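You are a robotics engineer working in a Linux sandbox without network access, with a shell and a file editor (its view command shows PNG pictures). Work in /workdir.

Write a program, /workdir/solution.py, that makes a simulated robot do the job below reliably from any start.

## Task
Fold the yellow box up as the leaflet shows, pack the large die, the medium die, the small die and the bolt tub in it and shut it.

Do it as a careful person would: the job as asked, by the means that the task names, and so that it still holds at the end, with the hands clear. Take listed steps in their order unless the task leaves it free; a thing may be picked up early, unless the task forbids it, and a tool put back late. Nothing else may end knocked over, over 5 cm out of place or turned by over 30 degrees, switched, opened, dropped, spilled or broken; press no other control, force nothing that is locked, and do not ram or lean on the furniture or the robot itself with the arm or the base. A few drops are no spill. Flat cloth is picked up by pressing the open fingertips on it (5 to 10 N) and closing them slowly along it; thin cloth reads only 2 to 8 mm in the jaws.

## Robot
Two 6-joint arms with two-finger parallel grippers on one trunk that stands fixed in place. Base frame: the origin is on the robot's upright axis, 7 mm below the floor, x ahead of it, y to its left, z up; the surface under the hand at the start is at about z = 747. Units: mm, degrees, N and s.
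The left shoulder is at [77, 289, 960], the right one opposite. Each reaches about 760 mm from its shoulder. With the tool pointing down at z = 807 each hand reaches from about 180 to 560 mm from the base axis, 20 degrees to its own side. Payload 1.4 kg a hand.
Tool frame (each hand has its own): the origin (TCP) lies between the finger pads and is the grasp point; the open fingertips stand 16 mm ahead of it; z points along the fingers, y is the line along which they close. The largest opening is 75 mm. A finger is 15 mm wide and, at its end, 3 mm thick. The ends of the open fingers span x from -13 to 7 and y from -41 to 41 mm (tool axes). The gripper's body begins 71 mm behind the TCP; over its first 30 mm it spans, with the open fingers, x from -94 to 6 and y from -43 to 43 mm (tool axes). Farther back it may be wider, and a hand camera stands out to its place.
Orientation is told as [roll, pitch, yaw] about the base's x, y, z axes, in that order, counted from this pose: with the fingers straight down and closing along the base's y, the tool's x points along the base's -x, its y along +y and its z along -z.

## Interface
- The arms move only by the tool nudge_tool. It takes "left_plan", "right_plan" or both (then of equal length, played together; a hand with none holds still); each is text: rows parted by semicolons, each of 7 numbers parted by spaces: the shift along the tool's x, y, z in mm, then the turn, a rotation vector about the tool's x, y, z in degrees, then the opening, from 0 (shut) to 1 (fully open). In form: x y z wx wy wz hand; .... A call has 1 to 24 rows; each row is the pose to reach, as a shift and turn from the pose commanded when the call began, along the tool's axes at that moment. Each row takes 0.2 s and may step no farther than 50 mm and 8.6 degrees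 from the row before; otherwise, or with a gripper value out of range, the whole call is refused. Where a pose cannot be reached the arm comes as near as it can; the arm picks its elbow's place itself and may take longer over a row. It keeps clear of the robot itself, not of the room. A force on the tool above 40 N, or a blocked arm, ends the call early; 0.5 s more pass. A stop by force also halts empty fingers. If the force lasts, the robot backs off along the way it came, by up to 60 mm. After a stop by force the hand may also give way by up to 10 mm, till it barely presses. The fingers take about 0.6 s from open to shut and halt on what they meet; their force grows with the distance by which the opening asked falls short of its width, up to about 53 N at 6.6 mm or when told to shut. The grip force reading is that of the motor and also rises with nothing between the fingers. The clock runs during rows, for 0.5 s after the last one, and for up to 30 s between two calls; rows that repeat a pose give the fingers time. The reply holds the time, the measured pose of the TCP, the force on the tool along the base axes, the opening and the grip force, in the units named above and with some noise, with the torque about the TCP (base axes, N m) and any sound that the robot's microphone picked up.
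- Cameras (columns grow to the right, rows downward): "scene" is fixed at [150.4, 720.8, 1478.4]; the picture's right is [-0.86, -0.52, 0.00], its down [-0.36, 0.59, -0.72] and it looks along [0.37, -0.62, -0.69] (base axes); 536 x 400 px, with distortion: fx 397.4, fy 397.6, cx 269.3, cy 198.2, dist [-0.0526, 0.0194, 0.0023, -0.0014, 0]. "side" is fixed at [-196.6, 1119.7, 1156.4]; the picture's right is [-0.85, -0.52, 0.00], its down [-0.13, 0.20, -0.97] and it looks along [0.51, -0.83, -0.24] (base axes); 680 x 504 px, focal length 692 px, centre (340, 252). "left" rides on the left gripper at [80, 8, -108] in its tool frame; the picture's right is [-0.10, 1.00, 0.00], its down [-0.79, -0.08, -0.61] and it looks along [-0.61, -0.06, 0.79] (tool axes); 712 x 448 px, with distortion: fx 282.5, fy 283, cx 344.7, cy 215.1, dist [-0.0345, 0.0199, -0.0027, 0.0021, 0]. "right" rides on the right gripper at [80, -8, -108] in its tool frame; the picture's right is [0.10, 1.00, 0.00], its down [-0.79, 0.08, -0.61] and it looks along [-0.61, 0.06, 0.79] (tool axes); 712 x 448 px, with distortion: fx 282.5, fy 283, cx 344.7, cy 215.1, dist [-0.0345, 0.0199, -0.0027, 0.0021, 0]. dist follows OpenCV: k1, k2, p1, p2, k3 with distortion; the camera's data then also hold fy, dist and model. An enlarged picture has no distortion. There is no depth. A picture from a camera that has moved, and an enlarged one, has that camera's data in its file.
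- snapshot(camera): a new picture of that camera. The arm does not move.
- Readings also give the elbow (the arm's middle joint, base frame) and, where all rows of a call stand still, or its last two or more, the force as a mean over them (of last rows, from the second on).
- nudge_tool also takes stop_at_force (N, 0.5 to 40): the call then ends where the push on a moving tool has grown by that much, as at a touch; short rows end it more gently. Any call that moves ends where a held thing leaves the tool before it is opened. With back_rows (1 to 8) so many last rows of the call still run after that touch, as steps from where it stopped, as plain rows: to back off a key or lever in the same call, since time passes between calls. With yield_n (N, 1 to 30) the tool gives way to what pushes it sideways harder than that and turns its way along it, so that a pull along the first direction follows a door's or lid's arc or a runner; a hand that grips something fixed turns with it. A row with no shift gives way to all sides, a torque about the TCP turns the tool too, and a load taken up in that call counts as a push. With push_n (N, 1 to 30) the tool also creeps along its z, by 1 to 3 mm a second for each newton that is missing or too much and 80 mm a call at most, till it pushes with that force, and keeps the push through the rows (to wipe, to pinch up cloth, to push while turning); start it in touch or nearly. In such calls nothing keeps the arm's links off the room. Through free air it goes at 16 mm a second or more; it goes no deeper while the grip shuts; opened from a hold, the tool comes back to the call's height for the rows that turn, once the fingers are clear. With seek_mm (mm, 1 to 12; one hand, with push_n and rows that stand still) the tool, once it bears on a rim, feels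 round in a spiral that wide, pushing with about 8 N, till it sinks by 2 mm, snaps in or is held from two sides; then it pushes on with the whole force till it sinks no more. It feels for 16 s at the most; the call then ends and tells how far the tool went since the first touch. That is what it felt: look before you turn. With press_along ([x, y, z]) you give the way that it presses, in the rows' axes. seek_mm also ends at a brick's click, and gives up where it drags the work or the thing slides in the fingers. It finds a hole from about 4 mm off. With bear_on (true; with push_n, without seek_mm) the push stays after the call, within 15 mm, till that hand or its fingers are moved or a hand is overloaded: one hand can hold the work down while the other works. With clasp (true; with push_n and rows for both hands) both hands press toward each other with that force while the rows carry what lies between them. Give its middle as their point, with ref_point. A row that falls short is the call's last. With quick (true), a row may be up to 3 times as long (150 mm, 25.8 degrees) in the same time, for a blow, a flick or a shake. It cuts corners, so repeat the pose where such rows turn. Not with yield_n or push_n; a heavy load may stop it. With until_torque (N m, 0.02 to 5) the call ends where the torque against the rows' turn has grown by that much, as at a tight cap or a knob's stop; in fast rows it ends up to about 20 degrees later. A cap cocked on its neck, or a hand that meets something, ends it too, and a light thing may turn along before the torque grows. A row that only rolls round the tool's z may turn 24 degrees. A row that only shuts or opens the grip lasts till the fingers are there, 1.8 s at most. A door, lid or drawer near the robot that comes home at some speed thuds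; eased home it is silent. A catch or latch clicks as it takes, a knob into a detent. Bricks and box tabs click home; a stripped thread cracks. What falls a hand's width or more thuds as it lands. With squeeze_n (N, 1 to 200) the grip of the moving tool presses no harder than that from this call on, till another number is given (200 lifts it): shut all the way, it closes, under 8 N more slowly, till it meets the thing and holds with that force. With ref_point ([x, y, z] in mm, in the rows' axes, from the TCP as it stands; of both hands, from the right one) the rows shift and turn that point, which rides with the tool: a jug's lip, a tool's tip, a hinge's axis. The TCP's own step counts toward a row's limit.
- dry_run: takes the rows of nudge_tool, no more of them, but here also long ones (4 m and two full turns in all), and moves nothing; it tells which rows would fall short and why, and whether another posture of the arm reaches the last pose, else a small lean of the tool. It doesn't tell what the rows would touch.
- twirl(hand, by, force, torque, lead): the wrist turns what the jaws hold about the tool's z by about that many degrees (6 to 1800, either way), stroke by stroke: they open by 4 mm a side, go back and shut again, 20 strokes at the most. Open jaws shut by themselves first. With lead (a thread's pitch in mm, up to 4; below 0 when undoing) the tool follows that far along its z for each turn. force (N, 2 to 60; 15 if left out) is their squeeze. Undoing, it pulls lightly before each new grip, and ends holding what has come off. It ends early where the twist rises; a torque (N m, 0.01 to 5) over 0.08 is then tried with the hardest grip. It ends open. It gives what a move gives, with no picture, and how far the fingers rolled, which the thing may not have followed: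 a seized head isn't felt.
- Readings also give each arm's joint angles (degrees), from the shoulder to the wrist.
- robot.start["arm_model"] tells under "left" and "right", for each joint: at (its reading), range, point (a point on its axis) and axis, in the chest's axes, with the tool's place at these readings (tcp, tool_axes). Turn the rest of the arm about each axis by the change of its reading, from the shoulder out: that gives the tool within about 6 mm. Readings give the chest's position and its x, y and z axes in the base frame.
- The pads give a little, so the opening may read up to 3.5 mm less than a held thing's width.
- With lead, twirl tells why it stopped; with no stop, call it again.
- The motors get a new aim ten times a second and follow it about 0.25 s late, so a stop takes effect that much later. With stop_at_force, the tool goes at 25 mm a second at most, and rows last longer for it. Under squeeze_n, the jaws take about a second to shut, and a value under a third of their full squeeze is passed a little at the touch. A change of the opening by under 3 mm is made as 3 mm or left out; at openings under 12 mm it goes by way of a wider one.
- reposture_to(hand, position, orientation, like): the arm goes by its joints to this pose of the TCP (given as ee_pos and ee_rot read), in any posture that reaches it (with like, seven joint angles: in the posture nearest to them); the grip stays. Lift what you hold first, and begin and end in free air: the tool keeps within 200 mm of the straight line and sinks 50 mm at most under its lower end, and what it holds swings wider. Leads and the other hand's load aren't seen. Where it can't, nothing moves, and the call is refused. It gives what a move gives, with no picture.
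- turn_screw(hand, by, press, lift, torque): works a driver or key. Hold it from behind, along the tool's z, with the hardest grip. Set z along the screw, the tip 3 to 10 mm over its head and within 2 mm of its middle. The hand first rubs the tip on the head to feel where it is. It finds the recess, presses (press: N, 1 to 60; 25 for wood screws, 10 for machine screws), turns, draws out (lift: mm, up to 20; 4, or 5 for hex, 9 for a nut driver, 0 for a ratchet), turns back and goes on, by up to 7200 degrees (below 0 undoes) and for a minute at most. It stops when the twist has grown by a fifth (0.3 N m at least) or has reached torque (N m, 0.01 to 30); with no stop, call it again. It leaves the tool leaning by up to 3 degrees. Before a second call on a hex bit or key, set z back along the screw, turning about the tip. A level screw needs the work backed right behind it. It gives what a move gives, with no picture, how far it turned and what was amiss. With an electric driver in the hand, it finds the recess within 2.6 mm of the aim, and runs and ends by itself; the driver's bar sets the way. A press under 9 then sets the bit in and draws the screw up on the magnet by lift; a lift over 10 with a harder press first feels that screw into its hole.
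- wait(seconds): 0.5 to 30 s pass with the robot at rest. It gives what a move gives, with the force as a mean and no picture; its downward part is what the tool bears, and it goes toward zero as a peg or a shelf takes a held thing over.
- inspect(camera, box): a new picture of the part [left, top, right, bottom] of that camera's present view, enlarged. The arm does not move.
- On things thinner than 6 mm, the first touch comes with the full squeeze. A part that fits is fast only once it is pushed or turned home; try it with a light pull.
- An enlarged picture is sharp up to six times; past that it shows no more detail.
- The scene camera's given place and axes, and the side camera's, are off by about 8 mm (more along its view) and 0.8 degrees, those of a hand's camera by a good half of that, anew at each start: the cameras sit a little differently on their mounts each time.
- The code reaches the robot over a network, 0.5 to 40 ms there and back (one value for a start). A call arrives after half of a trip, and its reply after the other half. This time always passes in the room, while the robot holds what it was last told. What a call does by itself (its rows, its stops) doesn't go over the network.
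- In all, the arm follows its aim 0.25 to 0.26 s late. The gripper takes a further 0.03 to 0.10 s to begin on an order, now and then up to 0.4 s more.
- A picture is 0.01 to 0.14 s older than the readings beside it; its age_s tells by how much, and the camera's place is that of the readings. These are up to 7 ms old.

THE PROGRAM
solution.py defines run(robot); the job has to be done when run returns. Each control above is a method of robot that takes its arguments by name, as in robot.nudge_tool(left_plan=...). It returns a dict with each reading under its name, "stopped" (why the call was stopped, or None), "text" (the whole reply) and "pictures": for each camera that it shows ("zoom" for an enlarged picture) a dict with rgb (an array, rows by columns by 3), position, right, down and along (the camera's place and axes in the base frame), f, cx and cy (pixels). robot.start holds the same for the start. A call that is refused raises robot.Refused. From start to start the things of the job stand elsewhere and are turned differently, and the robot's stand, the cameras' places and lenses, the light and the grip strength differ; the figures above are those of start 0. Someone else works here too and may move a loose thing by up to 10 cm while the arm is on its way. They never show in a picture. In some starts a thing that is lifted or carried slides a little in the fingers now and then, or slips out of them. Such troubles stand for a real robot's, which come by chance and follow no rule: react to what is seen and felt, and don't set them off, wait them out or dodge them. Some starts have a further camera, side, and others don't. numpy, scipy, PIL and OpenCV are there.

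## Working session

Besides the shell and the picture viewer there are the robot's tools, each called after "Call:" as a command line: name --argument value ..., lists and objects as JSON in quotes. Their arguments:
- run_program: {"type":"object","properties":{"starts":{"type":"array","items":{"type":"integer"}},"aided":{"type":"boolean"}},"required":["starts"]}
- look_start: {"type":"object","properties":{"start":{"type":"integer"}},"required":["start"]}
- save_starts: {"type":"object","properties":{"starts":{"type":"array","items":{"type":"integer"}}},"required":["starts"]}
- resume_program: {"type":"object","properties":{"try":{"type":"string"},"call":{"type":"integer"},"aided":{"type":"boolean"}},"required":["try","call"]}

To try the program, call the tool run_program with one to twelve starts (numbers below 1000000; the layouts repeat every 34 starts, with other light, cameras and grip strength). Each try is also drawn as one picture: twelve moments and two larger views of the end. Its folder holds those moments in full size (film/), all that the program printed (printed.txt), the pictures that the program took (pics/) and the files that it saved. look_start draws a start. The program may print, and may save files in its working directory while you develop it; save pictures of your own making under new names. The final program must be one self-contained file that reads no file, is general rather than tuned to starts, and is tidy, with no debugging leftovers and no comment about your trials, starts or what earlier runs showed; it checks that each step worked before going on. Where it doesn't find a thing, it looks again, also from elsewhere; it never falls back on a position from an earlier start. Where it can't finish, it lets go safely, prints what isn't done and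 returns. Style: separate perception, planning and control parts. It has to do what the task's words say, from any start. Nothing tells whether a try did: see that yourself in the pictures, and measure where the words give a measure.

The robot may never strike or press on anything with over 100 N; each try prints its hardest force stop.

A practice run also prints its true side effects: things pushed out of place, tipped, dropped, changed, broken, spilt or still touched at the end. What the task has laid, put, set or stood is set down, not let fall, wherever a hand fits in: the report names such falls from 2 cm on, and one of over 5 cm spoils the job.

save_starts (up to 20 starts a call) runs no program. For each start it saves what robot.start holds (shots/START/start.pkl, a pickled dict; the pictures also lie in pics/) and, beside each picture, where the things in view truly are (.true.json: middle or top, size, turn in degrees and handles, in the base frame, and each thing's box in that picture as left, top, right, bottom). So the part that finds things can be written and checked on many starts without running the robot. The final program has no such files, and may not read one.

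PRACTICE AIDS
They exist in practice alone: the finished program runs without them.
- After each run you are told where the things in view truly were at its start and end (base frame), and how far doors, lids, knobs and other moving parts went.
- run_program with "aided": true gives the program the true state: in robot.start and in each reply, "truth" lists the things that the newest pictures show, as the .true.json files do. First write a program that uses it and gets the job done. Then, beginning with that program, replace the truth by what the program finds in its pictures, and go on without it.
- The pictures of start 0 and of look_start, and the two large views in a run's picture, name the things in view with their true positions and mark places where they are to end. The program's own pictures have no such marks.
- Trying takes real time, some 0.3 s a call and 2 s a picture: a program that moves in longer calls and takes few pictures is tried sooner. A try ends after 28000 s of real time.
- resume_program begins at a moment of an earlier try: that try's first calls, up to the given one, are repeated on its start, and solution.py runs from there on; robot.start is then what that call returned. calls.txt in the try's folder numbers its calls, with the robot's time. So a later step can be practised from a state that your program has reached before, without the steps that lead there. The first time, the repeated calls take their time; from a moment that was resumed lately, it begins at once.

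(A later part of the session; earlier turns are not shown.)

```bash
cd /workdir && cat src/ways.py
```

```text
LENGTHS = {"near_side": 48.2, "far_side": 48.2, "near_wing": 40.1, "far_wing": 40.1, "flap": 40.0}
FLOOR_HALF, WALL, TOP, INNER, LID = 71.5, 48.1, 6.8, 46.3, 133.1
PIN_FORCE = 22.0
SLANTS = (0, -10, 10, -20, 20)
EAR_GOALS = {"front": 164.0, "back": 174.0}


def ray(degrees):
    return np.array([cosd(degrees), sind(degrees)])


class Way:
    """A way for an arm to do a move: tool poses in the box frame that it has to reach, and places that it presses on."""

    def __init__(self, arm, keys=(), opening=JAWS, cost=0.0, presses=((0, 0, 0),), **details):
        self.arm, self.keys, self.opening, self.cost, self.presses = arm, np.array(keys), opening, cost, np.array(presses)
        self.__dict__.update(details)


class Hinge:
    """The plane across a crease, with places as (outward, up) from the crease, and a hand whose jaws close in it."""

    def __init__(self, name, along, flip, slant, box=Box(np.eye(4))):
        parent, point, axis, _ = PANELS[name]
        axis = np.array([*axis, 0.0])
        axes = np.array([np.cross([0, 0, 1], axis), -axis, [0, 0, 1]]).T
        self.frame = box.panels[parent] @ pose(axes, [*point, CARD / 2] + np.abs(axis) * along)
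        self.name, self.along, self.flip, self.slant = name, along, flip, slant

    def on(self, box):
        return Hinge(self.name, self.along, self.flip, self.slant, box)

    def hand(self, place, lean, outward=0.0):
        """The tool pose that leans inward so much and has the point so far outward of its fingertips' middle at a place."""
        closing = np.array([cosd(lean), 0, sind(lean)])
        y, z = self.flip * closing, rot(closing, self.slant) @ [closing[2], 0, -closing[0]]
        tips = np.array([place[0], 0, place[1] + 6 * abs(sind(self.slant))]) - outward * closing
        return self.frame @ poses_of(np.array([np.cross(y, z), y, z]).T, tips)

    def step(self, place, lean, width, finger=0, force=(0, 0), bearing=None, jaws=None, speed=None):
        """A waypoint with the inner (-1) or outer (1) fingertip at a place; that one, or the bearing one, exerts a force."""
        at = TIP + [0, self.flip * (finger if bearing is None else bearing) * width / 2, 0]
        return Step(self.hand(place, lean, finger * width / 2), width if jaws is None else jaws,
                    self.frame[:3, :3] @ [force[0], 0, force[1]], speed, at)

    def point(self, outward):
        return apply(self.frame, (outward, 0, 0))

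    def place_of(self, arm, finger=0):
        """Where a fingertip is, and the hand's lean."""
        T = inv(self.frame) @ arm.pose
        place = apply(T, TIP + [0, self.flip * finger * arm.opening / 2, 0])
        return place[[0, 2]], np.degrees(np.arctan2(self.flip * T[2, 1], self.flip * T[0, 1]))


def hinges(name, alongs, slants):
    """The hinges at these places along a crease, the first being the best, each with its cost."""
    return [(Hinge(name, along, flip, slant), abs(along - alongs[0]) / 100 + (slant / 15) ** 2)
            for along, flip, slant in product(alongs, (1, -1), slants)]


class Move:
    """The ways to do one move, and where the other hand may pin the box meanwhile, with the shapes that the box takes."""

    def __init__(self, ways, pins=(), shapes=({},)):
        self.ways, self.pins, self.shapes = ways, pins, shapes


def scraping(box, way, touched):
    """Cost of the hand's coming near standing panels other than those that it is to touch."""
    hand = hand_balls(way.opening, way.arm.hand)
    return shortfall(box.clearance((placed(box.pose @ way.keys, hand[:, :3]), hand[:, 3]), touched).min(), 18, 6)


def bending(arms, name):
    length = LENGTHS[name]
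    keys = [((-15, 50), 0, -37), ((-15, 0), -7, -37), ((-20, 0), 35, -30), ((-length - 5, 0), 35, -30)]
    alongs = (200, 184, 216) if "wing" in name else (0, -40, 40)
    return Move([Way(arm, [hinge.hand(*key) for key in keys], JAWS, cost, [hinge.point(-20), hinge.point(length + 4)], hinge=hinge)
                 for hinge, cost in hinges(name, alongs, SLANTS) for arm in arms])


def springs_back_to(angle):
    return 0.61 * angle - 8


def ear_grip(name, side, angle, heading, flip):
    """The tool pose in the box frame with the jaws round an ear from above; they may be turned farther than the ear."""
    wall = PANELS[name][0]
    across, along = np.sign(PANELS[wall][1][0]), np.sign(PANELS[name][1][1])
    x, z = np.array([0, flip * along, 0]), np.array([-across, 0, 0])
    ear, jaws = panel_poses({wall: side, name: angle})[name], panel_poses({wall: 89, name: max(angle, heading)})[name]
    return poses_of(jaws[:3, :3] @ np.array([x, np.cross(z, x), z]).T, apply(ear, (across * 114.5, along * 109, CARD / 2)),
                    TIP - [3, 0, 0])


def ear_turning(arms, name, start, goal):
    ways = []
    for flip, lead in product((1, -1), (0, 24, 48)):
        first = ear_grip(name, 76, start, start + lead, flip)
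        keys = [above(first, 45), first] + [ear_grip(name, 89, angle, 0, flip) for angle in np.arange(goal, start + lead, -24)]
        ways += [Way(arm, keys, 20, (lead / 40) ** 2, flip=flip, lead=lead, goal=goal) for arm in arms]
    return Move(ways, [(x, y, 0) for x in (-55, 0, 55) for y in (-152, 0, 160, 225)])


def ear_plans(arms, name, start):
    """An ear is turned in one go, or in two with a new grip between them."""
    last = EAR_GOALS[name.split("_")[1]]
    return [[ear_turning(arms, name, start, last)]] + [
        [ear_turning(arms, name, start, goal), ear_turning(arms, name, springs_back_to(goal), last)]
        for goal in (102, 126, 150) if springs_back_to(goal) > start + 12]


FRONT_PINS = [(x, y, cost) for x in (-45, 0, 45) for y, cost in ((15, 0), (42, 0.4), (100, 6))] + [(0, 58, 1.2)]


def front_raising(arm):
    keys = [((112, 50), -13, 12), ((110, 0), -13, 12), ((-6, 81), -12, 12), ((52, 25), -10), ((80, 85), -12, 12)]
    return Move([Way(arm, [hinge.hand(*key) for key in keys], 24, cost, [hinge.point(0), hinge.point(105)], hinge=hinge)
                 for hinge, cost in hinges("front", (0, -15, 15), SLANTS)], FRONT_PINS)


def front_rolling(arm):
    keys = [((72, 42), -25, -19), ((86, 78), -25, -19), ((-30, 55), -15, -19), ((-9, 14), -16), ((-3, 14), 3), ((-3, 80), 0)]
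    return Move([Way(arm, [hinge.hand(*key) for key in keys], 50, 2 * cost, hinge=hinge)
                 for hinge, cost in hinges("front", (0, -20, 20), SLANTS)], FRONT_PINS, [{"front": 90, "top": 70}])


def flap_grip(hinge, box, back, height=22):
    """The tool pose that holds the flap by its faces with the back wall raised so far; the flap gives a little."""
    flap = box.folds["flap"] - back / 3
    return hinge.on(box.folded({"back": back})).hand(height * ray(flap), flap - 90)


def lid_lifting(arms):
    box = Box(np.eye(4), {"flap": 58})
    ways = [Way(arm, [flap_grip(hinge, box, *key) for key in ((0, 60), (0, 22), (30, 22), (62, 22), (25, 70))], 30, cost, hinge=hinge)
            for hinge, cost in hinges("flap", (0, -40, 40), (0, -12, 12, -24, 24)) for arm in arms]
    return Move(ways, [(x, y, 0) for x in (-45, 0, 45) for y in (-35, -10)], [{"back": 62, "lid": 20}])


def under_lid(back, lid, along):
    """The place on the lid's outer face so far from its crease, seen from the back wall's crease."""
    return WALL * ray(back) + along * ray(back + lid) - CARD / 2 * ray(back + lid + 90)


def lid_pushing(arm):
    keys = [(215, 95), (205, 38), under_lid(16, 0, 108), under_lid(55, 15, 110), under_lid(90, 25, 105)]
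    ways = [Way(arm, [hinge.hand(key, -40) for key in keys], 0, cost, hinge=hinge)
            for hinge, cost in hinges("back", (0, -35, 35), (0, -12, 12, -24, 24))]
    return Move(ways, [(x, y, 0) for x in (-45, 0, 45) for y in (-30, -10)], [{"back": 90, "lid": lid} for lid in (0, 25)])


def lid_lowering(arm):
    keys = [((175, 85), -40), ((185, 140), -40), (under_lid(70, 15, 105), -40), (under_lid(90, 66, 95), -35), (under_lid(90, 92, 100), -35)]
    return Move([Way(arm, [hinge.hand(*key) for key in keys], 0, cost, hinge=hinge)
                 for hinge, cost in hinges("back", (0, -25, 25), (0, -12, 12, -24, 24))])


def flap_tucking(arm):
    return Move([Way(arm, [hinge.hand(place, -40) for place in ((58, 100), (-22, 72), (-14, 56))], 0, cost, hinge=hinge)
                 for hinge, cost in hinges("front", (0, -25, 25), (0, -12, 12, -24, 24))])


HAND_CORNERS = np.array([[80, 0, -120, 17], [-80, -40, -65, 18], [-80, 40, -65, 18], [-10, -50, -50, 12], [-10, 50, -50, 12],
                         [0, -38, 12, 4], [0, 38, 12, 4], [-43, 0, -175, 28]], float)


def carrying(arms, box):
    """Ways to take the box elsewhere: by a standing wall or, while it has none, by drawing it along under the fingertips."""
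    ways = []
    walls = ["front"] if box.folds["front"] > 80 else []
    for name in walls + [side for side in ("near_side", "far_side") if box.folds[side] > 60]:
        wall = box.folds[name]
        for (hinge, cost), arm in product(hinges(name, (0, -35, 35), (0, -15, 15, -30, 30)), arms):
            keys = [hinge.hand(height * ray(wall) - [3.4 * (name == "front"), 0], wall - 90) for height in (24, 70)]
            ways.append(Way(arm, keys, 35, cost / 2, grips=True))
            ways[-1].cost += scraping(box, ways[-1], [*carried_by(name), "near_front_ear", "far_front_ear"] if name == "front" else [name])
    return Move(ways or [Way(arm, [poses_of(R, (0, 40, height)) for height in (CARD, 50)], 60, (tilt / 20) ** 2, grips=False)
                         for R, tilt in zip(ATTITUDES, TILTS) if abs(R[2, 1]) < 0.01 and tilt <= 30 for arm in arms])


def placed(poses, points):
    """These points as each of the poses carries them."""
    return np.asarray(points) @ np.swapaxes(poses[..., :3, :3], -1, -2) + poses[..., None, :3, 3]


def rough_cost(room, arm, poses):
    """Cost of tool poses, with only the hand's corners checked for room."""
    corners = placed(poses, HAND_CORNERS[:, :3]), HAND_CORNERS[:, 3]
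    return strain(arm, arm.angles(poses)) + shortfall(trunk_clearance(corners), 24, 10) + shortfall(room.clearance(corners), 16, 7)


class Estimates:
    """Quick estimates of what the ways to do a move cost with the box at each of many poses."""

    def __init__(self, room, box_poses):
        self.room, self.box_poses, self.known = room, box_poses, {}

    def of_pose(self, arm, key):
        label = (arm.hand, key.round(2).tobytes())
        if label not in self.known:
            self.known[label] = rough_cost(self.room, arm, self.box_poses @ key)
        return self.known[label]

    def of_way(self, way):
        overhang = np.minimum(shortfall(self.room.support(placed(self.box_poses, way.presses)), 18, 8), [60, 4][:len(way.presses)])
        return way.cost + np.max([self.of_pose(way.arm, key) for key in way.keys], 0) + overhang.sum(1)

    def of_move(self, move):
        return np.array([self.of_way(way) for way in move.ways])

    def of_task(self, plans):
        return np.min([sum(self.of_move(move).min(0) + 0.5 for move in plan) for plan in plans], 0)


def best_pin(room, box, move, way, arm):
    """The tool pose in the box frame in which an arm best pins the box while the other works that way, and its cost."""
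    pins = np.array(move.pins, float)
    tips = np.c_[pins[:, :2], np.full(len(pins), CARD)] + np.abs(ATTITUDES[::2, None, 2, :1]) * [0, 0, 6]
    poses = poses_of(ATTITUDES[::2, None], tips).reshape(-1, 4, 4)
    q = arm.angles(box.pose @ poses)
    cost = ((TILTS[::2, None] / 30) ** 2 + pins[:, 2]).ravel() + shortfall(room.support(apply(box.pose, tip_of(poses))), 25, 8)
    hovers = box.pose @ poses @ pose(p=(0, 0, -60))
    cost += np.maximum(rough_cost(room, arm, box.pose @ poses), rough_cost(room, arm, hovers))
    work = way.arm.angles(box.pose @ way.keys)
    kept = np.argsort(cost)[:1200]
    kept = kept[cost[kept] < cost.min() + 12]
    (centres, radii), (work_centres, work_radii) = arm_balls(arm, q[kept], 0), arm_balls(way.arm, work, way.opening)
    gaps = clearance((centres[:, ::3], radii[::3]), (work_centres[:, ::3], work_radii[::3]))
    cost[kept] += shortfall(room.clearance((centres, radii)), 16, 7)
    for shape in move.shapes:
        cost[kept] += shortfall(box.folded(shape).clearance((centres[:, :64:2], radii[:64:2])), 19, 5)
    kept = kept[np.argsort(cost[kept] + shortfall(gaps, 85, 25))[:40]]
    cost = cost[kept] + shortfall(arm_clearance(arm, q[kept], 0, way.arm, work, way.opening), 62, 20)
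    pressing = np.array([angles + arm.give(angles, np.eye(6)[2] * -PIN_FORCE) for angles in q[kept]])
    cost += shortfall(trunk_clearance(arm_balls(arm, pressing, 0, as_read=True)), 24, 8)
    return poses[kept[cost.argmin()]], cost.min()


def best_way(room, box, move, arms):
    """The way in which a move is best done with the box where it lies, the other hand's pin if any, and the cost."""
    rough = Estimates(room, box.pose[None]).of_move(move)[:, 0]
    best = (None, None, np.inf)
    for k in np.argsort(rough)[:5]:
        way, pin = move.ways[k], None
        cost = rough[k] + crowding(room, way.arm, way.arm.angles(box.pose @ way.keys), way.opening).max()
        if move.pins and cost < min(best[2] - 1, 100):
            pin, pin_cost = best_pin(room, box, move, way, arms[way.arm is arms[0]])
            cost += pin_cost
        if cost < best[2] and (pin is not None or not move.pins):
            best = (way, pin, cost)
    return best


def best_start(room, box, plans, arms):
    """Of the plans for a task, the way and the pin for the first move of the cheapest, and that plan's cost."""
    estimates, best = Estimates(room, box.pose[None]), (None, None, np.inf)
    for rough, k in sorted((estimates.of_task([plan])[0], k) for k, plan in enumerate(plans)):
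        if rough < min(best[2] - 1, 100):
            found = [best_way(room, box, move, arms) for move in plans[k]]
            best = min(best, (*found[0][:2], sum(cost + 0.5 for _, _, cost in found)), key=lambda option: option[2])
    return best


def berths(room, box, turning):
    """Poses to which the box can be slid past the things on the table, and where the table bears it."""
    yaws = np.arange(-40, 61, 10) if turning else [yaw_of(box.pose)]
    start = np.array([*box.pose[:3, 3], yaw_of(box.pose)])
    ends = np.array(list(product(range(310, 540, 15 if turning else 10), range(-60, 330, 20), [start[2]], yaws)))
    body = apply(inv(box.pose), box.points())[::7]
    bearing = np.array([(0, 0, 0), (0, -60, 0), (30, 170, 0), (70, body[:, 1].min(), 0), (60, body[:, 1].max(), 0)])
    gap_now, support_now = room.distance(apply(box.pose, body)).min(), room.support(apply(box.pose, bearing))
    for share in (1, 0.75, 0.5, 0.25):
        poses = np.array([level_pose(*place) for place in start + share * (ends - start)]).reshape(-1, 4, 4)
        free = room.distance(placed(poses, body)).min(1) >= min(16, gap_now - 3 + 12 * share)
        ends = ends[free & (room.support(placed(poses, bearing)) >= np.minimum([58, 30, 20, 0, 0], support_now - 6)).all(1)]
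    return np.array([level_pose(*place) for place in [start, *ends]])


def best_berth(room, box, arms, open_tasks, later_tasks, limit):
    """Where to take the box so that an open task, and as many others as can be, are in reach: pose and way, or None."""
    carry = carrying(arms, box)
    poses = berths(room, box, carry.ways[0].grips)
    estimates = Estimates(room, poses)
    carries = estimates.of_move(carry)
    carries = carries + carries[:, :1]
    now = np.array([estimates.of_task(plans) for plans in open_tasks])
    total = carries.min(0) / 2 + 2 * np.minimum(now, limit + 3).sum(0) + np.linalg.norm(poses[:, :3, 3] - box.pose[:3, 3], axis=1) / 200
    total += sum(np.minimum(estimates.of_task(plans), limit + 3) for plans in later_tasks) / 2
    total[(now.min(0) > 0.7 * limit) | (carries.min(0) > 2 * limit)] = np.inf
    for _ in range(40):
        k = total.argmin()
        if np.isinf(total[k]):
            return None
        if any(best_start(room, box.moved(poses[k]), open_tasks[j], arms)[2] < 0.8 * limit for j in np.argsort(now[:, k])[:2]):
            return carry.ways[carries[:, k].argmin()], poses[k]
        total[np.linalg.norm(poses[:, :3, 3] - poses[k, :3, 3], axis=1) + 1.5 * np.abs(yaw_of(poses) - yaw_of(poses[k])) < 32] = np.inf
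    return None


def item_in_the_way(room, box, arms, open_tasks, limit):
    """The item nearest to the box of the fewest that have to go for an open task to come in reach, or None."""
    items = sorted(room.items, key=lambda item: np.linalg.norm(box.points() - item.place, axis=1).min())
    cleared = copy(room)
    for gone in [[item] for item in items] + [items[:2], items[:3]]:
        cleared.items = [item for item in items if item not in gone]
        if best_berth(cleared, box, arms, open_tasks, [], limit):
            return gone[0]
    return None


GRIP_TILTS = np.arange(-50, 51, 10)
GRIP_ATTITUDES = np.array([[rot("z", heading) @ rot("y", tilt) @ TOOL_DOWN for heading in range(0, 360, 10)] for tilt in GRIP_TILTS])
GRIP_POINT, GRIP_HEIGHT, GRIP_ROOM, OVER_WALL = np.array([-2.0, 0.0, 6.0]), 19.0, 26.0, 56.0
APPROACH = pose(p=(0, 0, -52))
CORNERS = np.array([(x, y, CARD) for y in (28, -22) for x in (37, -37)])


def grips_at(room, box, arm, item, place, play):
    """Tool poses, by tilt and heading, with the jaws round an item at a place and so much wider than it, and their costs."""
    poses = poses_of(GRIP_ATTITUDES, place + [0, 0, GRIP_HEIGHT], GRIP_POINT)
    q = arm.angles(poses)
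    centres, radii = balls = arm_balls(arm, q, 2 * item.radius + play)
    cost = strain(arm, q) + strain(arm, arm.angles(poses @ APPROACH)) + (GRIP_TILTS[:, None] / 20) ** 2
    cost += shortfall(trunk_clearance(balls), 24, 10) + shortfall((centres[..., 2] - radii)[..., radii > 7].min(-1) - room.level, 18, 6)
    return poses, cost + shortfall(np.minimum(room.clearance(balls, item), box.clearance(balls)), 12, 5)


def best_transfer(room, box, arms, item, places):
    """How best to take an item to one of the places: arm, tool pose at the item, place, tool pose there, and cost."""
    options = []
    for arm in arms:
        grips, grip_costs = grips_at(room, box, arm, item, item.place, GRIP_ROOM)
        for rank, place in enumerate(places):
            releases, costs = grips_at(room, box, arm, item, place, 10)
            costs += strain(arm, arm.angles(above(releases, OVER_WALL)))
            total = grip_costs.min(1) + costs.min(1) + rank
            tilt = total.argmin()
            options.append((arm, grips[tilt, grip_costs[tilt].argmin()], place, releases[tilt, costs[tilt].argmin()], total[tilt]))
    if not options:
        raise GiveUp(f"there is no free place for the {item.name}")
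    return min(options, key=lambda option: option[-1])


def free_corners(room, box, item):
    """The places in the box that have room for an item: its corners or, failing those, the roomiest other place."""
    corners = apply(box.pose, CORNERS)
    others = apply(box.pose, square(48, 4) * [1, 0.6, 1] + [0, 2, CARD])
    corners = corners[room.distance(corners, item) > item.radius + 2]
    return corners if len(corners) else others[[room.distance(others, item).argmax()]]


def free_places(room, box, arm, item):
    """Places on the table, the handiest for an arm first, with room round them."""
    places = room.places(40)[::7]
    from_box = cKDTree(box.points()[:, :2]).query(places[:, :2])[0]
    places = places[(room.distance(places + [0, 0, 10], item) > 55) & (from_box > 75)]
    return places[np.argsort(np.linalg.norm(places - arm.chain.points[0] - [380, 0, 0], axis=1))[:24:3]]


def stowing(arm):
    """Upright ways to reach each corner of the box."""
    return Move([Way(arm, poses_of(R, np.vstack([CORNERS + [0, 0, 8], CORNERS + [0, 0, 8 + OVER_WALL]])), 55)
                 for R in GRIP_ATTITUDES[GRIP_TILTS == 0][0, 9::18]])
```

```bash
cd /workdir && cat src/ctl.py src/bench.py
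```

```text
FRICTION_LAG = np.array([0.42, 1.45, 0.9, 1.35, 0.95, 1.05])
STIFFNESS = np.array([75.0, 75.0, 75.0, 13.0, 13.0, 10.0])
WRIST_DELAY = np.array([0, 0, 0, 0.45, 0.45, 0.45])


class Hindered(Exception):
    """A move could not be made or was stopped; it may be tried again."""


class GiveUp(Exception):
    """The job cannot be finished."""


class Step:
    """A waypoint: tool pose, jaw width (None keeps it), and the force (N) that a point of the tool exerts."""

    def __init__(self, T, width=None, force=(0, 0, 0), speed=None, at=TIP):
        torque = np.cross(T[:3, :3] @ (at - TIP) / 1000, force)
        self.T, self.width, self.load, self.speed = T, width, np.r_[force, torque].astype(float), speed


class Arm:
    """One arm: its calibration, where it is, and where it has been told to be."""

    def __init__(self, start, hand):
        self.hand, self.side = hand, 1 if hand == "left" else -1
        self.chain = Chain(start, hand)
        self.chain.low[2] = 21.0
        self.offset = np.zeros(6)
        self.base, self.flange = np.eye(4), np.eye(4)
        self.mount = self.stated_mount = inv(read_pose(start, hand)) @ View(start["pictures"][hand]).pose
        self.lag, self.bias, self.lead = FRICTION_LAG.copy(), np.zeros(6), np.zeros(6)
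        self.grip, self.load = 1.0, np.zeros(6)
        self.read(start)
        self.q_aim, self.q_cmd, self.anchored = self.q.copy(), None, False

    def read(self, reply):
        self.q = self.chain.ik(read_pose(reply, self.hand))
        self.opening, self.squeeze = reply[self.hand + "_opening"], reply[self.hand + "_finger_force"]
        self.force, self.torque = np.array(reply[self.hand + "_wrist_force"]), np.array(reply[self.hand + "_torque"])

    def pose_at(self, q):
        return self.base @ self.chain.fk(q + self.offset) @ self.flange

    @property
    def pose(self):
        return self.pose_at(self.q)

    @property
    def aim(self):
        return self.pose_at(self.q_aim)

    def angles(self, T):
        """Motor angles for true tool poses."""
        return self.chain.ik(inv(self.base) @ T @ inv(self.flange)) - self.offset

    def slack(self, q):
        """Degrees left to the nearest joint limit."""
        return np.minimum(q - self.chain.low, self.chain.high - q).min(-1)

    def solve(self, T, q=None, margin=2.5):
        """Motor angles within the limits for a true tool pose, and by how much they miss it."""
        q = np.clip(self.angles(T), self.chain.low + margin, self.chain.high - margin)
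        distance, angle = gap(self.pose_at(q), T)
        return q, distance + 3 * angle

    def give(self, q, load):
        """How far (degrees) the soft joints give way under a load at the fingertips."""
        T, J = self.chain.fk_jacobian(q)
        torque = load[3:] + np.cross(T[:3, :3] @ TIP / 1000, load[:3])
        return np.degrees((J[:3].T @ load[:3] / 1000 + J[3:].T @ torque) / STIFFNESS)

    def command(self, q, load, ahead):
        """The motor command that, friction and load allowed for, takes the arm on to q."""
        self.lead = np.clip(self.lead + (q - self.q_aim) / 0.15, -1, 1)
        self.q_aim, self.load = q, load
        q = q + ahead + self.bias + self.lag * self.lead + self.give(q, load)
        return np.clip(q, self.chain.low + 0.3, self.chain.high - 0.3)


class Rig:
    """Both arms, moved together along paths of true tool poses."""

    def __init__(self, robot):
        self.robot = robot
        self.left, self.right = self.arms = Arm(robot.start, "left"), Arm(robot.start, "right")
        self.reply, self.heard = robot.start, ""

    def take(self, reply):
        for arm in self.arms:
            arm.read(reply)
        self.reply = reply
        self.heard += str(reply.get("heard") or "")
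        return reply

    def anchor(self, arm, q=None):
        """Commands an absolute pose, so that the command is known exactly."""
        q = arm.q if q is None else q
        T = arm.chain.fk(q)
        angles = Rotation.from_matrix(T[:3, :3] @ TOOL_DOWN).as_euler("xyz", degrees=True)
        self.take(self.robot.reposture_to(hand=arm.hand, position=[float(v) for v in T[:3, 3]],
                                          orientation=[float(v) for v in angles]))
        arm.q_cmd, arm.q_aim, arm.lead, arm.anchored = q.copy(), arm.q.copy(), np.zeros(6), True

    def send(self, rows, **options):
        """Plays rows of (motor command, opening) for each arm, in as few calls as can be."""
        held = {arm: (arm.q_cmd, arm.grip) for arm in self.arms}
        while any(rows.values()):
            origins = {arm: arm.chain.fk(arm.q_cmd) for arm in rows}
            plans, played = {arm: [] for arm in rows}, []
            previous = {arm: arm.q_cmd for arm in rows}
            for k in range(len(next(iter(rows.values())))):
                gaps = [gap(arm.chain.fk(previous[arm]), arm.chain.fk(steps[k][0])) for arm, steps in rows.items()]
                parts = int(max(max(d / 45, a / 8) for d, a in gaps)) + 1
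                if len(played) + parts > 24:
                    break
                played += [k] * parts
                for arm, steps in rows.items():
                    for i in range(1, parts + 1):
                        D = inv(origins[arm]) @ arm.chain.fk(previous[arm] + (steps[k][0] - previous[arm]) * i / parts)
                        numbers = [*D[:3, 3], *np.degrees(rotvec(D[:3, :3])), steps[k][1]]
                        plans[arm].append(" ".join("%.3f" % v for v in numbers))
                    previous[arm] = steps[k][0]
            reply = self.take(self.robot.nudge_tool(**{arm.hand + "_plan": ";".join(p) for arm, p in plans.items()}, **options))
            stopped = reply["stopped"] or ""
            short = " ".join(f"{key} {value}" for key, value in reply.items() if "out of reach" in key)
            row = re.search(r"row (\d+)", stopped or short)
            last = played[min(int(row.group(1)), len(played)) - 1] if row else played[-1]
            for arm, steps in rows.items():
                arm.q_cmd, arm.grip = ([(arm.q_cmd, arm.grip)] + steps)[last + (not short)]
            rows = {arm: steps[last + (not stopped):] for arm, steps in rows.items()}
            if stopped or short:
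                self.heed(stopped, short)
                count = max(map(len, rows.values()))
                rows = {arm: rows.get(arm, [held[arm]] * count) for arm in self.arms}

    def heed(self, stopped, short):
        """Keeps the commands in step with a call that was stopped or fell short; only the jaws' slip alarm is passed over."""
        halted = short or "left the tool" not in stopped
        for arm in self.arms:
            arm.anchored = False
            if stopped:
                arm.q_cmd = arm.q.copy()
            if halted:
                arm.q_aim, arm.load = arm.q.copy(), np.zeros(6)
        if halted:
            raise Hindered(stopped or short)

    def go(self, paths, speed=100.0, **options):
        """Moves each arm through its waypoints; the arms reach waypoints of the same number together."""
        paths = {arm: [s if isinstance(s, Step) else Step(s) for s in (path if isinstance(path, list) else [path])]
                 for arm, path in paths.items()}
        targets = {arm: [] for arm in paths}
        last = {arm: (arm.aim, arm.q_aim, arm.grip, arm.load) for arm in paths}
        for k in range(max(map(len, paths.values()))):
            goals = {arm: path[min(k, len(path) - 1)] for arm, path in paths.items()}
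            gaps = [(*gap(last[arm][0], goal.T), np.linalg.norm((goal.load - last[arm][3])[:3])) for arm, goal in goals.items()]
            pace = min(goal.speed or speed for goal in goals.values())
            swing = max(np.abs(arm.solve(goal.T)[0] - last[arm][1])[:4].max() for arm, goal in goals.items())
            count = int(np.ceil(max(max(d / min(0.2 * pace, 32), max(a, swing) / min(0.06 * pace, 6.5), f / 4, 0.1) for d, a, f in gaps)))
            for arm, goal in goals.items():
                T, q, grip, load = last[arm]
                new_grip = grip if goal.width is None else float(np.clip(goal.width / JAWS, 0, 1))
                for s in np.arange(1, count + 1) / count:
                    q, miss = arm.solve(blend(T, goal.T, s), q)
                    if miss > 6:
                        raise Hindered(f"{arm.hand} hand misses {goal.T[:3, 3].round()} by {miss:.0f} at {q.round()}")
                    targets[arm].append((q, grip + s * (new_grip - grip), load + s * (goal.load - load)))
                last[arm] = (goal.T, q, new_grip, goal.load)
        self.play(targets, **options)

    def play(self, targets, **options):
        """Plays rows of (motor angles, opening, load), with the sluggish wrist joints led a little."""
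        rows = {}
        for arm, steps in targets.items():
            steps = steps + steps[-1:]
            angles = np.array([arm.q_aim] + [step[0] for step in steps + steps[-1:]])
            ahead = (angles[2:] - angles[:-2]) / 2 * WRIST_DELAY
            rows[arm] = [(arm.command(q, load, lead), grip) for (q, grip, load), lead in zip(steps, ahead)]
        self.send(rows, **options)

    def settle(self, *arms, tolerance=1.2, rounds=4):
        """Corrects what friction has left between the arms' aims and their readings."""
        for corrected in range(rounds):
            rows = {}
            for arm in arms:
                distance, angle = gap(arm.pose @ pose(p=TIP), arm.aim @ pose(p=TIP))
                if corrected and distance > max(9, 21 - 6 * corrected):
                    raise Hindered(f"something is in the {arm.hand} hand's way")
                if distance > tolerance or angle > 0.8 * tolerance:
                    error = arm.q_aim - arm.q
                    lead = np.where(np.abs(error) > [0.08, 0.1, 0.12, 0.2, 0.2, 0.4], np.sign(error), 0)
                    pull = (arm.q_cmd - arm.q) * lead
                    step = 0.75 * error * np.abs(lead) + lead * np.maximum(0.72 * arm.lag - pull, 0)
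                    arm.lead = np.where(lead == 0, arm.lead, lead)
                    rows[arm] = [(np.clip(arm.q_cmd + step, arm.chain.low + 0.3, arm.chain.high - 0.3), arm.grip)] * 2
            if not rows:
                return
            self.send(rows)

    def set_grip(self, grips, **options):
        self.send({arm: [(arm.q_cmd, grip)] for arm, grip in grips.items()}, **options)
SEARCH_RADIUS = 830.0


class Eyes:
    """Takes pictures, with each camera where the calibration puts it and the arms masked."""

    def __init__(self, rig):
        self.rig = rig
        self.fixed = {name: picture for name, picture in rig.robot.start["pictures"].items() if name in ("scene", "side")}
        self.corrections = dict.fromkeys(sorted(self.fixed), np.eye(4))

    def masked(self, view):
        for arm in self.rig.arms:
            centres, radii = arm_balls(arm, arm.q, arm.opening)
            view.hide(centres, radii + 8)
        return view

    def from_hand(self, arm):
        view = View(self.rig.robot.snapshot(camera=arm.hand)["pictures"][arm.hand])
        arm.q = arm.chain.ik(view.pose @ inv(arm.stated_mount))
        view.pose, view.spread = arm.pose @ arm.mount, np.repeat([0.4, 1.5], 3)
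        return self.masked(view)

    def from_room(self, camera, points=None):
        """A fixed camera's view, enlarged round the points if some are given."""
        if points is None:
            view = View(self.rig.robot.snapshot(camera=camera)["pictures"][camera])
        else:
            whole = View(self.fixed[camera])
            whole.pose = self.corrections[camera] @ whole.pose
            pixels, size = whole.project(points), np.array([whole.width, whole.height])
            corners = np.r_[np.clip(pixels.min(0) - 14, 0, size - 60), np.clip(pixels.max(0) + 14, 60, size)]
            view = View(self.rig.robot.inspect(camera=camera, box=[int(v) for v in corners])["pictures"]["zoom"])
        view.pose = self.corrections[camera] @ view.pose
        return self.masked(view)

    def from_around(self, points):
        return [self.from_room(camera, points) for camera in self.corrections]


class Bench:
    """The robot with what it knows of the room and the box: it looks, and takes the hands about without collisions."""

    def __init__(self, robot):
        self.rig = Rig(robot)
        self.eyes = Eyes(self.rig)
        self.room = self.box = None
        self.rests, self.pinning = {}, None

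    def other(self, arm):
        return self.rig.right if arm is self.rig.left else self.rig.left

    def travel(self, arm, goal, width=None, weight=0.0):
        """Takes a hand, and what it holds if that has a weight (N), through free air to a pose."""
        grip = arm.grip if width is None else width / JAWS
        if arm.solve(goal)[1] > 6:
            raise Hindered(f"the {arm.hand} hand does not reach its place")
        rows, lack = route(self.room, self.box, arm, self.other(arm), goal, max(arm.opening, grip * JAWS), 15 * (weight > 0))
        if lack > 14:
            raise Hindered(f"the {arm.hand} hand has no free way")
        grips = np.linspace(arm.grip, grip, len(rows) + 1)[1:]
        self.rig.play({arm: [(q, g, np.eye(6)[2] * weight) for q, g in zip(rows, grips)]}, **({} if weight else {"squeeze_n": 200}))
        if not arm.anchored and not weight:
            self.rig.anchor(arm, rows[-1])

    def park(self, arm):
        if arm.hand in self.rests and gap(arm.aim, self.rests[arm.hand])[0] > 30:
            self.travel(arm, self.rests[arm.hand], JAWS)

    def make_way(self, arm, poses):
        """Parks the other arm if it is in the way of these poses."""
        other, poses = self.other(arm), np.concatenate([poses, above(poses, 70)])
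        if arm_clearance(other, other.q_aim, other.opening, arm, arm.angles(poses), JAWS) < 110:
            self.park(other)

    def pin(self, arm, T):
        """Presses the box to the table with shut fingers."""
        self.make_way(arm, T[None])
        self.travel(arm, T @ pose(p=(0, 0, -60)), 0)
        self.rig.go({arm: T @ pose(p=(0, 0, -12))}, 120)
        self.rig.settle(arm, tolerance=3)
        self.pinning = arm
        self.rig.go({arm: [T, Step(T, force=(0, 0, -PIN_FORCE))]}, 25)

    def unpin(self):
        if self.pinning:
            arm, self.pinning = self.pinning, None
            self.rig.go({arm: [arm.aim, above(arm.aim, 8), above(arm.aim, 8) @ pose(p=(0, 0, -60))]}, 120)

    def let_go(self):
        """Opens the jaws a little and lifts both hands clear of whatever they touch."""
        for arm in sorted(self.rig.arms, key=lambda arm: arm is self.pinning):
            grip = min(arm.opening + 16, JAWS) / JAWS
            with suppress(Hindered):
                self.rig.play({arm: [(arm.q, grip, np.zeros(6))] * 3}, squeeze_n=200)
            for away in (0, 30, 60):
                with suppress(Hindered):
                    start = pose(p=(away, arm.side * away, 25 + away)) @ arm.pose
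                    rows = np.linspace(arm.q, raised(arm, start, self.room.level + 125), 3 if away else 8)[1:]
                    self.rig.play({arm: [(q, grip, np.zeros(6)) for q in rows]})
                    break
        self.pinning = None

    def glance(self, arms=(), loose=None):
        """Finds the box's place and folds anew with the fixed cameras and those of these hands. Gives the views."""
        views = [self.eyes.from_hand(arm) for arm in arms] + self.eyes.from_around(self.box.points())
        if is_seen(found := track_box(self.box, views, loose or {}), views):
            self.box = found
        return views

    def observe(self, arms, loose):
        """Finds what a move has made of the loose creases; if a glance shows too little, looks from elsewhere."""
        expected, views = self.box, self.glance(arms, loose)
        if not is_seen(self.box, views) or any(is_missing(self.box, views, name) for name in list(loose)[-1:]):
            self.box = expected.moved(self.box.pose)
            self.examine(loose, views)

    def examine(self, loose=None, views=()):
        """Looks the box over with each hand's camera in turn."""
        self.unpin()
        views = list(views)
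        for arm in self.rig.arms:
            self.park(self.other(arm))
            views.append(self.look_at(arm, self.box.points()[::23]))
        views += self.eyes.from_around(self.box.points())
        if not is_seen(found := review_folds(track_box(self.box, views, loose or {}), views), views):
            raise GiveUp("the box is not to be seen on the table")
        self.box = found

    def look_at(self, arm, points, rank=0):
        """A view of some points from a good place for the hand's camera; a higher rank gives a less good one."""
        postures = lookouts(self.room, self.box, arm, self.other(arm), points)
        if not len(postures):
            raise Hindered(f"the {arm.hand} hand has no place to look from")
        self.travel(arm, arm.pose_at(postures[min(rank, len(postures) - 1)]), JAWS)
        return self.eyes.from_hand(arm)

    def find(self, items):
        """Finds items anew: the right hand looks where they seem to be, where they were, and then at all the rest of the table."""
        arm, places = self.rig.right, self.room.places(-60)
        places = places[np.linalg.norm(places - arm.chain.points[0], axis=1) < SEARCH_RADIUS]
        places[:, 2] += CARD * (panel_at(apply(inv(self.box.pose), places)[:, :2]) == 0)
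        unseen, close = places[self.room.support(places) > 0][::23], []
        former = {item: item.place for item in items if item.place is not None}
        for each in self.rig.arms:
            self.park(each)
        far = self.eyes.from_around(unseen)
        for look in range(14):
            found = find_items(items, places, far + close, self.box)
            missing = [item for item in items
                       if item not in found or item_scores(item, found[item][None], close, self.box, 3)[0] < ITEM_SEEN]
            for item in items:
                item.place = found.get(item, former.get(item))
            if not missing:
                return
            likely = [item.place for item in missing if item in found or item in former and look < 4]
            focus = likely[look % len(likely)] if likely and look % 3 < 2 else unseen[unseen[:, 1].argmin()] + [0, 80, 0]
            distances = np.linalg.norm(unseen - focus, axis=1)
            close.append(self.look_at(arm, focus + square(40, 40), 6 * look))
            left = (distances > 90) & ~(close[-1].sees(unseen) & (distances < 250))
            unseen = unseen[left] if left.any() else unseen
        raise GiveUp("the " + " and the ".join(item.name for item in missing) + " cannot be found")

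    def look_round(self, arm, sightings):
        """Calibrates an arm and its camera by looking at the flat blank from many sides; gives the views."""
        self.park(self.other(arm))
        postures = lookouts(self.room, self.box, arm, self.other(arm), self.box.points()[::23])
        views, close_ups = [], []
        for choice in (postures, postures[1::3], postures[2::3]):
            for q in spread_out(choice, 7, arm.q):
                self.travel(arm, arm.chain.fk(q), JAWS)
                close_ups.append(View(self.rig.robot.inspect(camera=arm.hand, box=FINGERTIP_WINDOW)["pictures"]["zoom"]))
                view = self.eyes.from_hand(arm)
                if locate_camera(view, self.box, [4.0, 25.0]):
                    views.append(view)
                    sightings.append((arm, arm.q, inv(self.box.pose) @ view.pose))
                    self.box = Box(calibrate_arms(sightings, self.box.pose)[0])
            if len(views) >= 5 and calibrate_mount(arm, close_ups):
                self.box = Box(calibrate_arms(sightings, self.box.pose)[0])
                return views
        raise GiveUp(f"the {arm.hand} hand's camera does not find the flat box")

    def survey(self):
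        """Finds the flat blank, calibrates the arms and the cameras on it, and maps the table."""
        rig, eyes = self.rig, self.eyes
        scene = eyes.masked(View(eyes.fixed["scene"]))
        self.box = fit_box(Box(search_blank(scene, ROUGH_LEVEL)[0]), [scene], (12, 8, 5, 4), 20, {})[0]
        self.room = map_room([scene], self.box)
        places = [np.array(eyes.fixed[camera]["position"]) for camera in eyes.corrections]
        for arm in rig.arms:
            rig.anchor(arm)
            self.rests[arm.hand] = resting_pose(self.room, self.box, arm, places)
        sightings, views = [], []
        for arm in rig.arms:
            views += self.look_round(arm, sightings)
        self.park(rig.right)
        for view, sighting in zip(views, sightings):
            view.pose = self.box.pose @ sighting[2]
        for camera in list(eyes.corrections):
            view = eyes.from_room(camera, self.box.points())
            stated = view.pose
            if locate_camera(view, self.box, [1.0, 8.0]):
                eyes.corrections[camera] = view.pose @ inv(stated)
                views.append(eyes.from_room(camera))
            else:
                del eyes.corrections[camera]
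        self.room = map_room(views, self.box)
        self.room.items = [Item(name) for name in ITEM_PROFILES]
        self.find(self.room.items)
```

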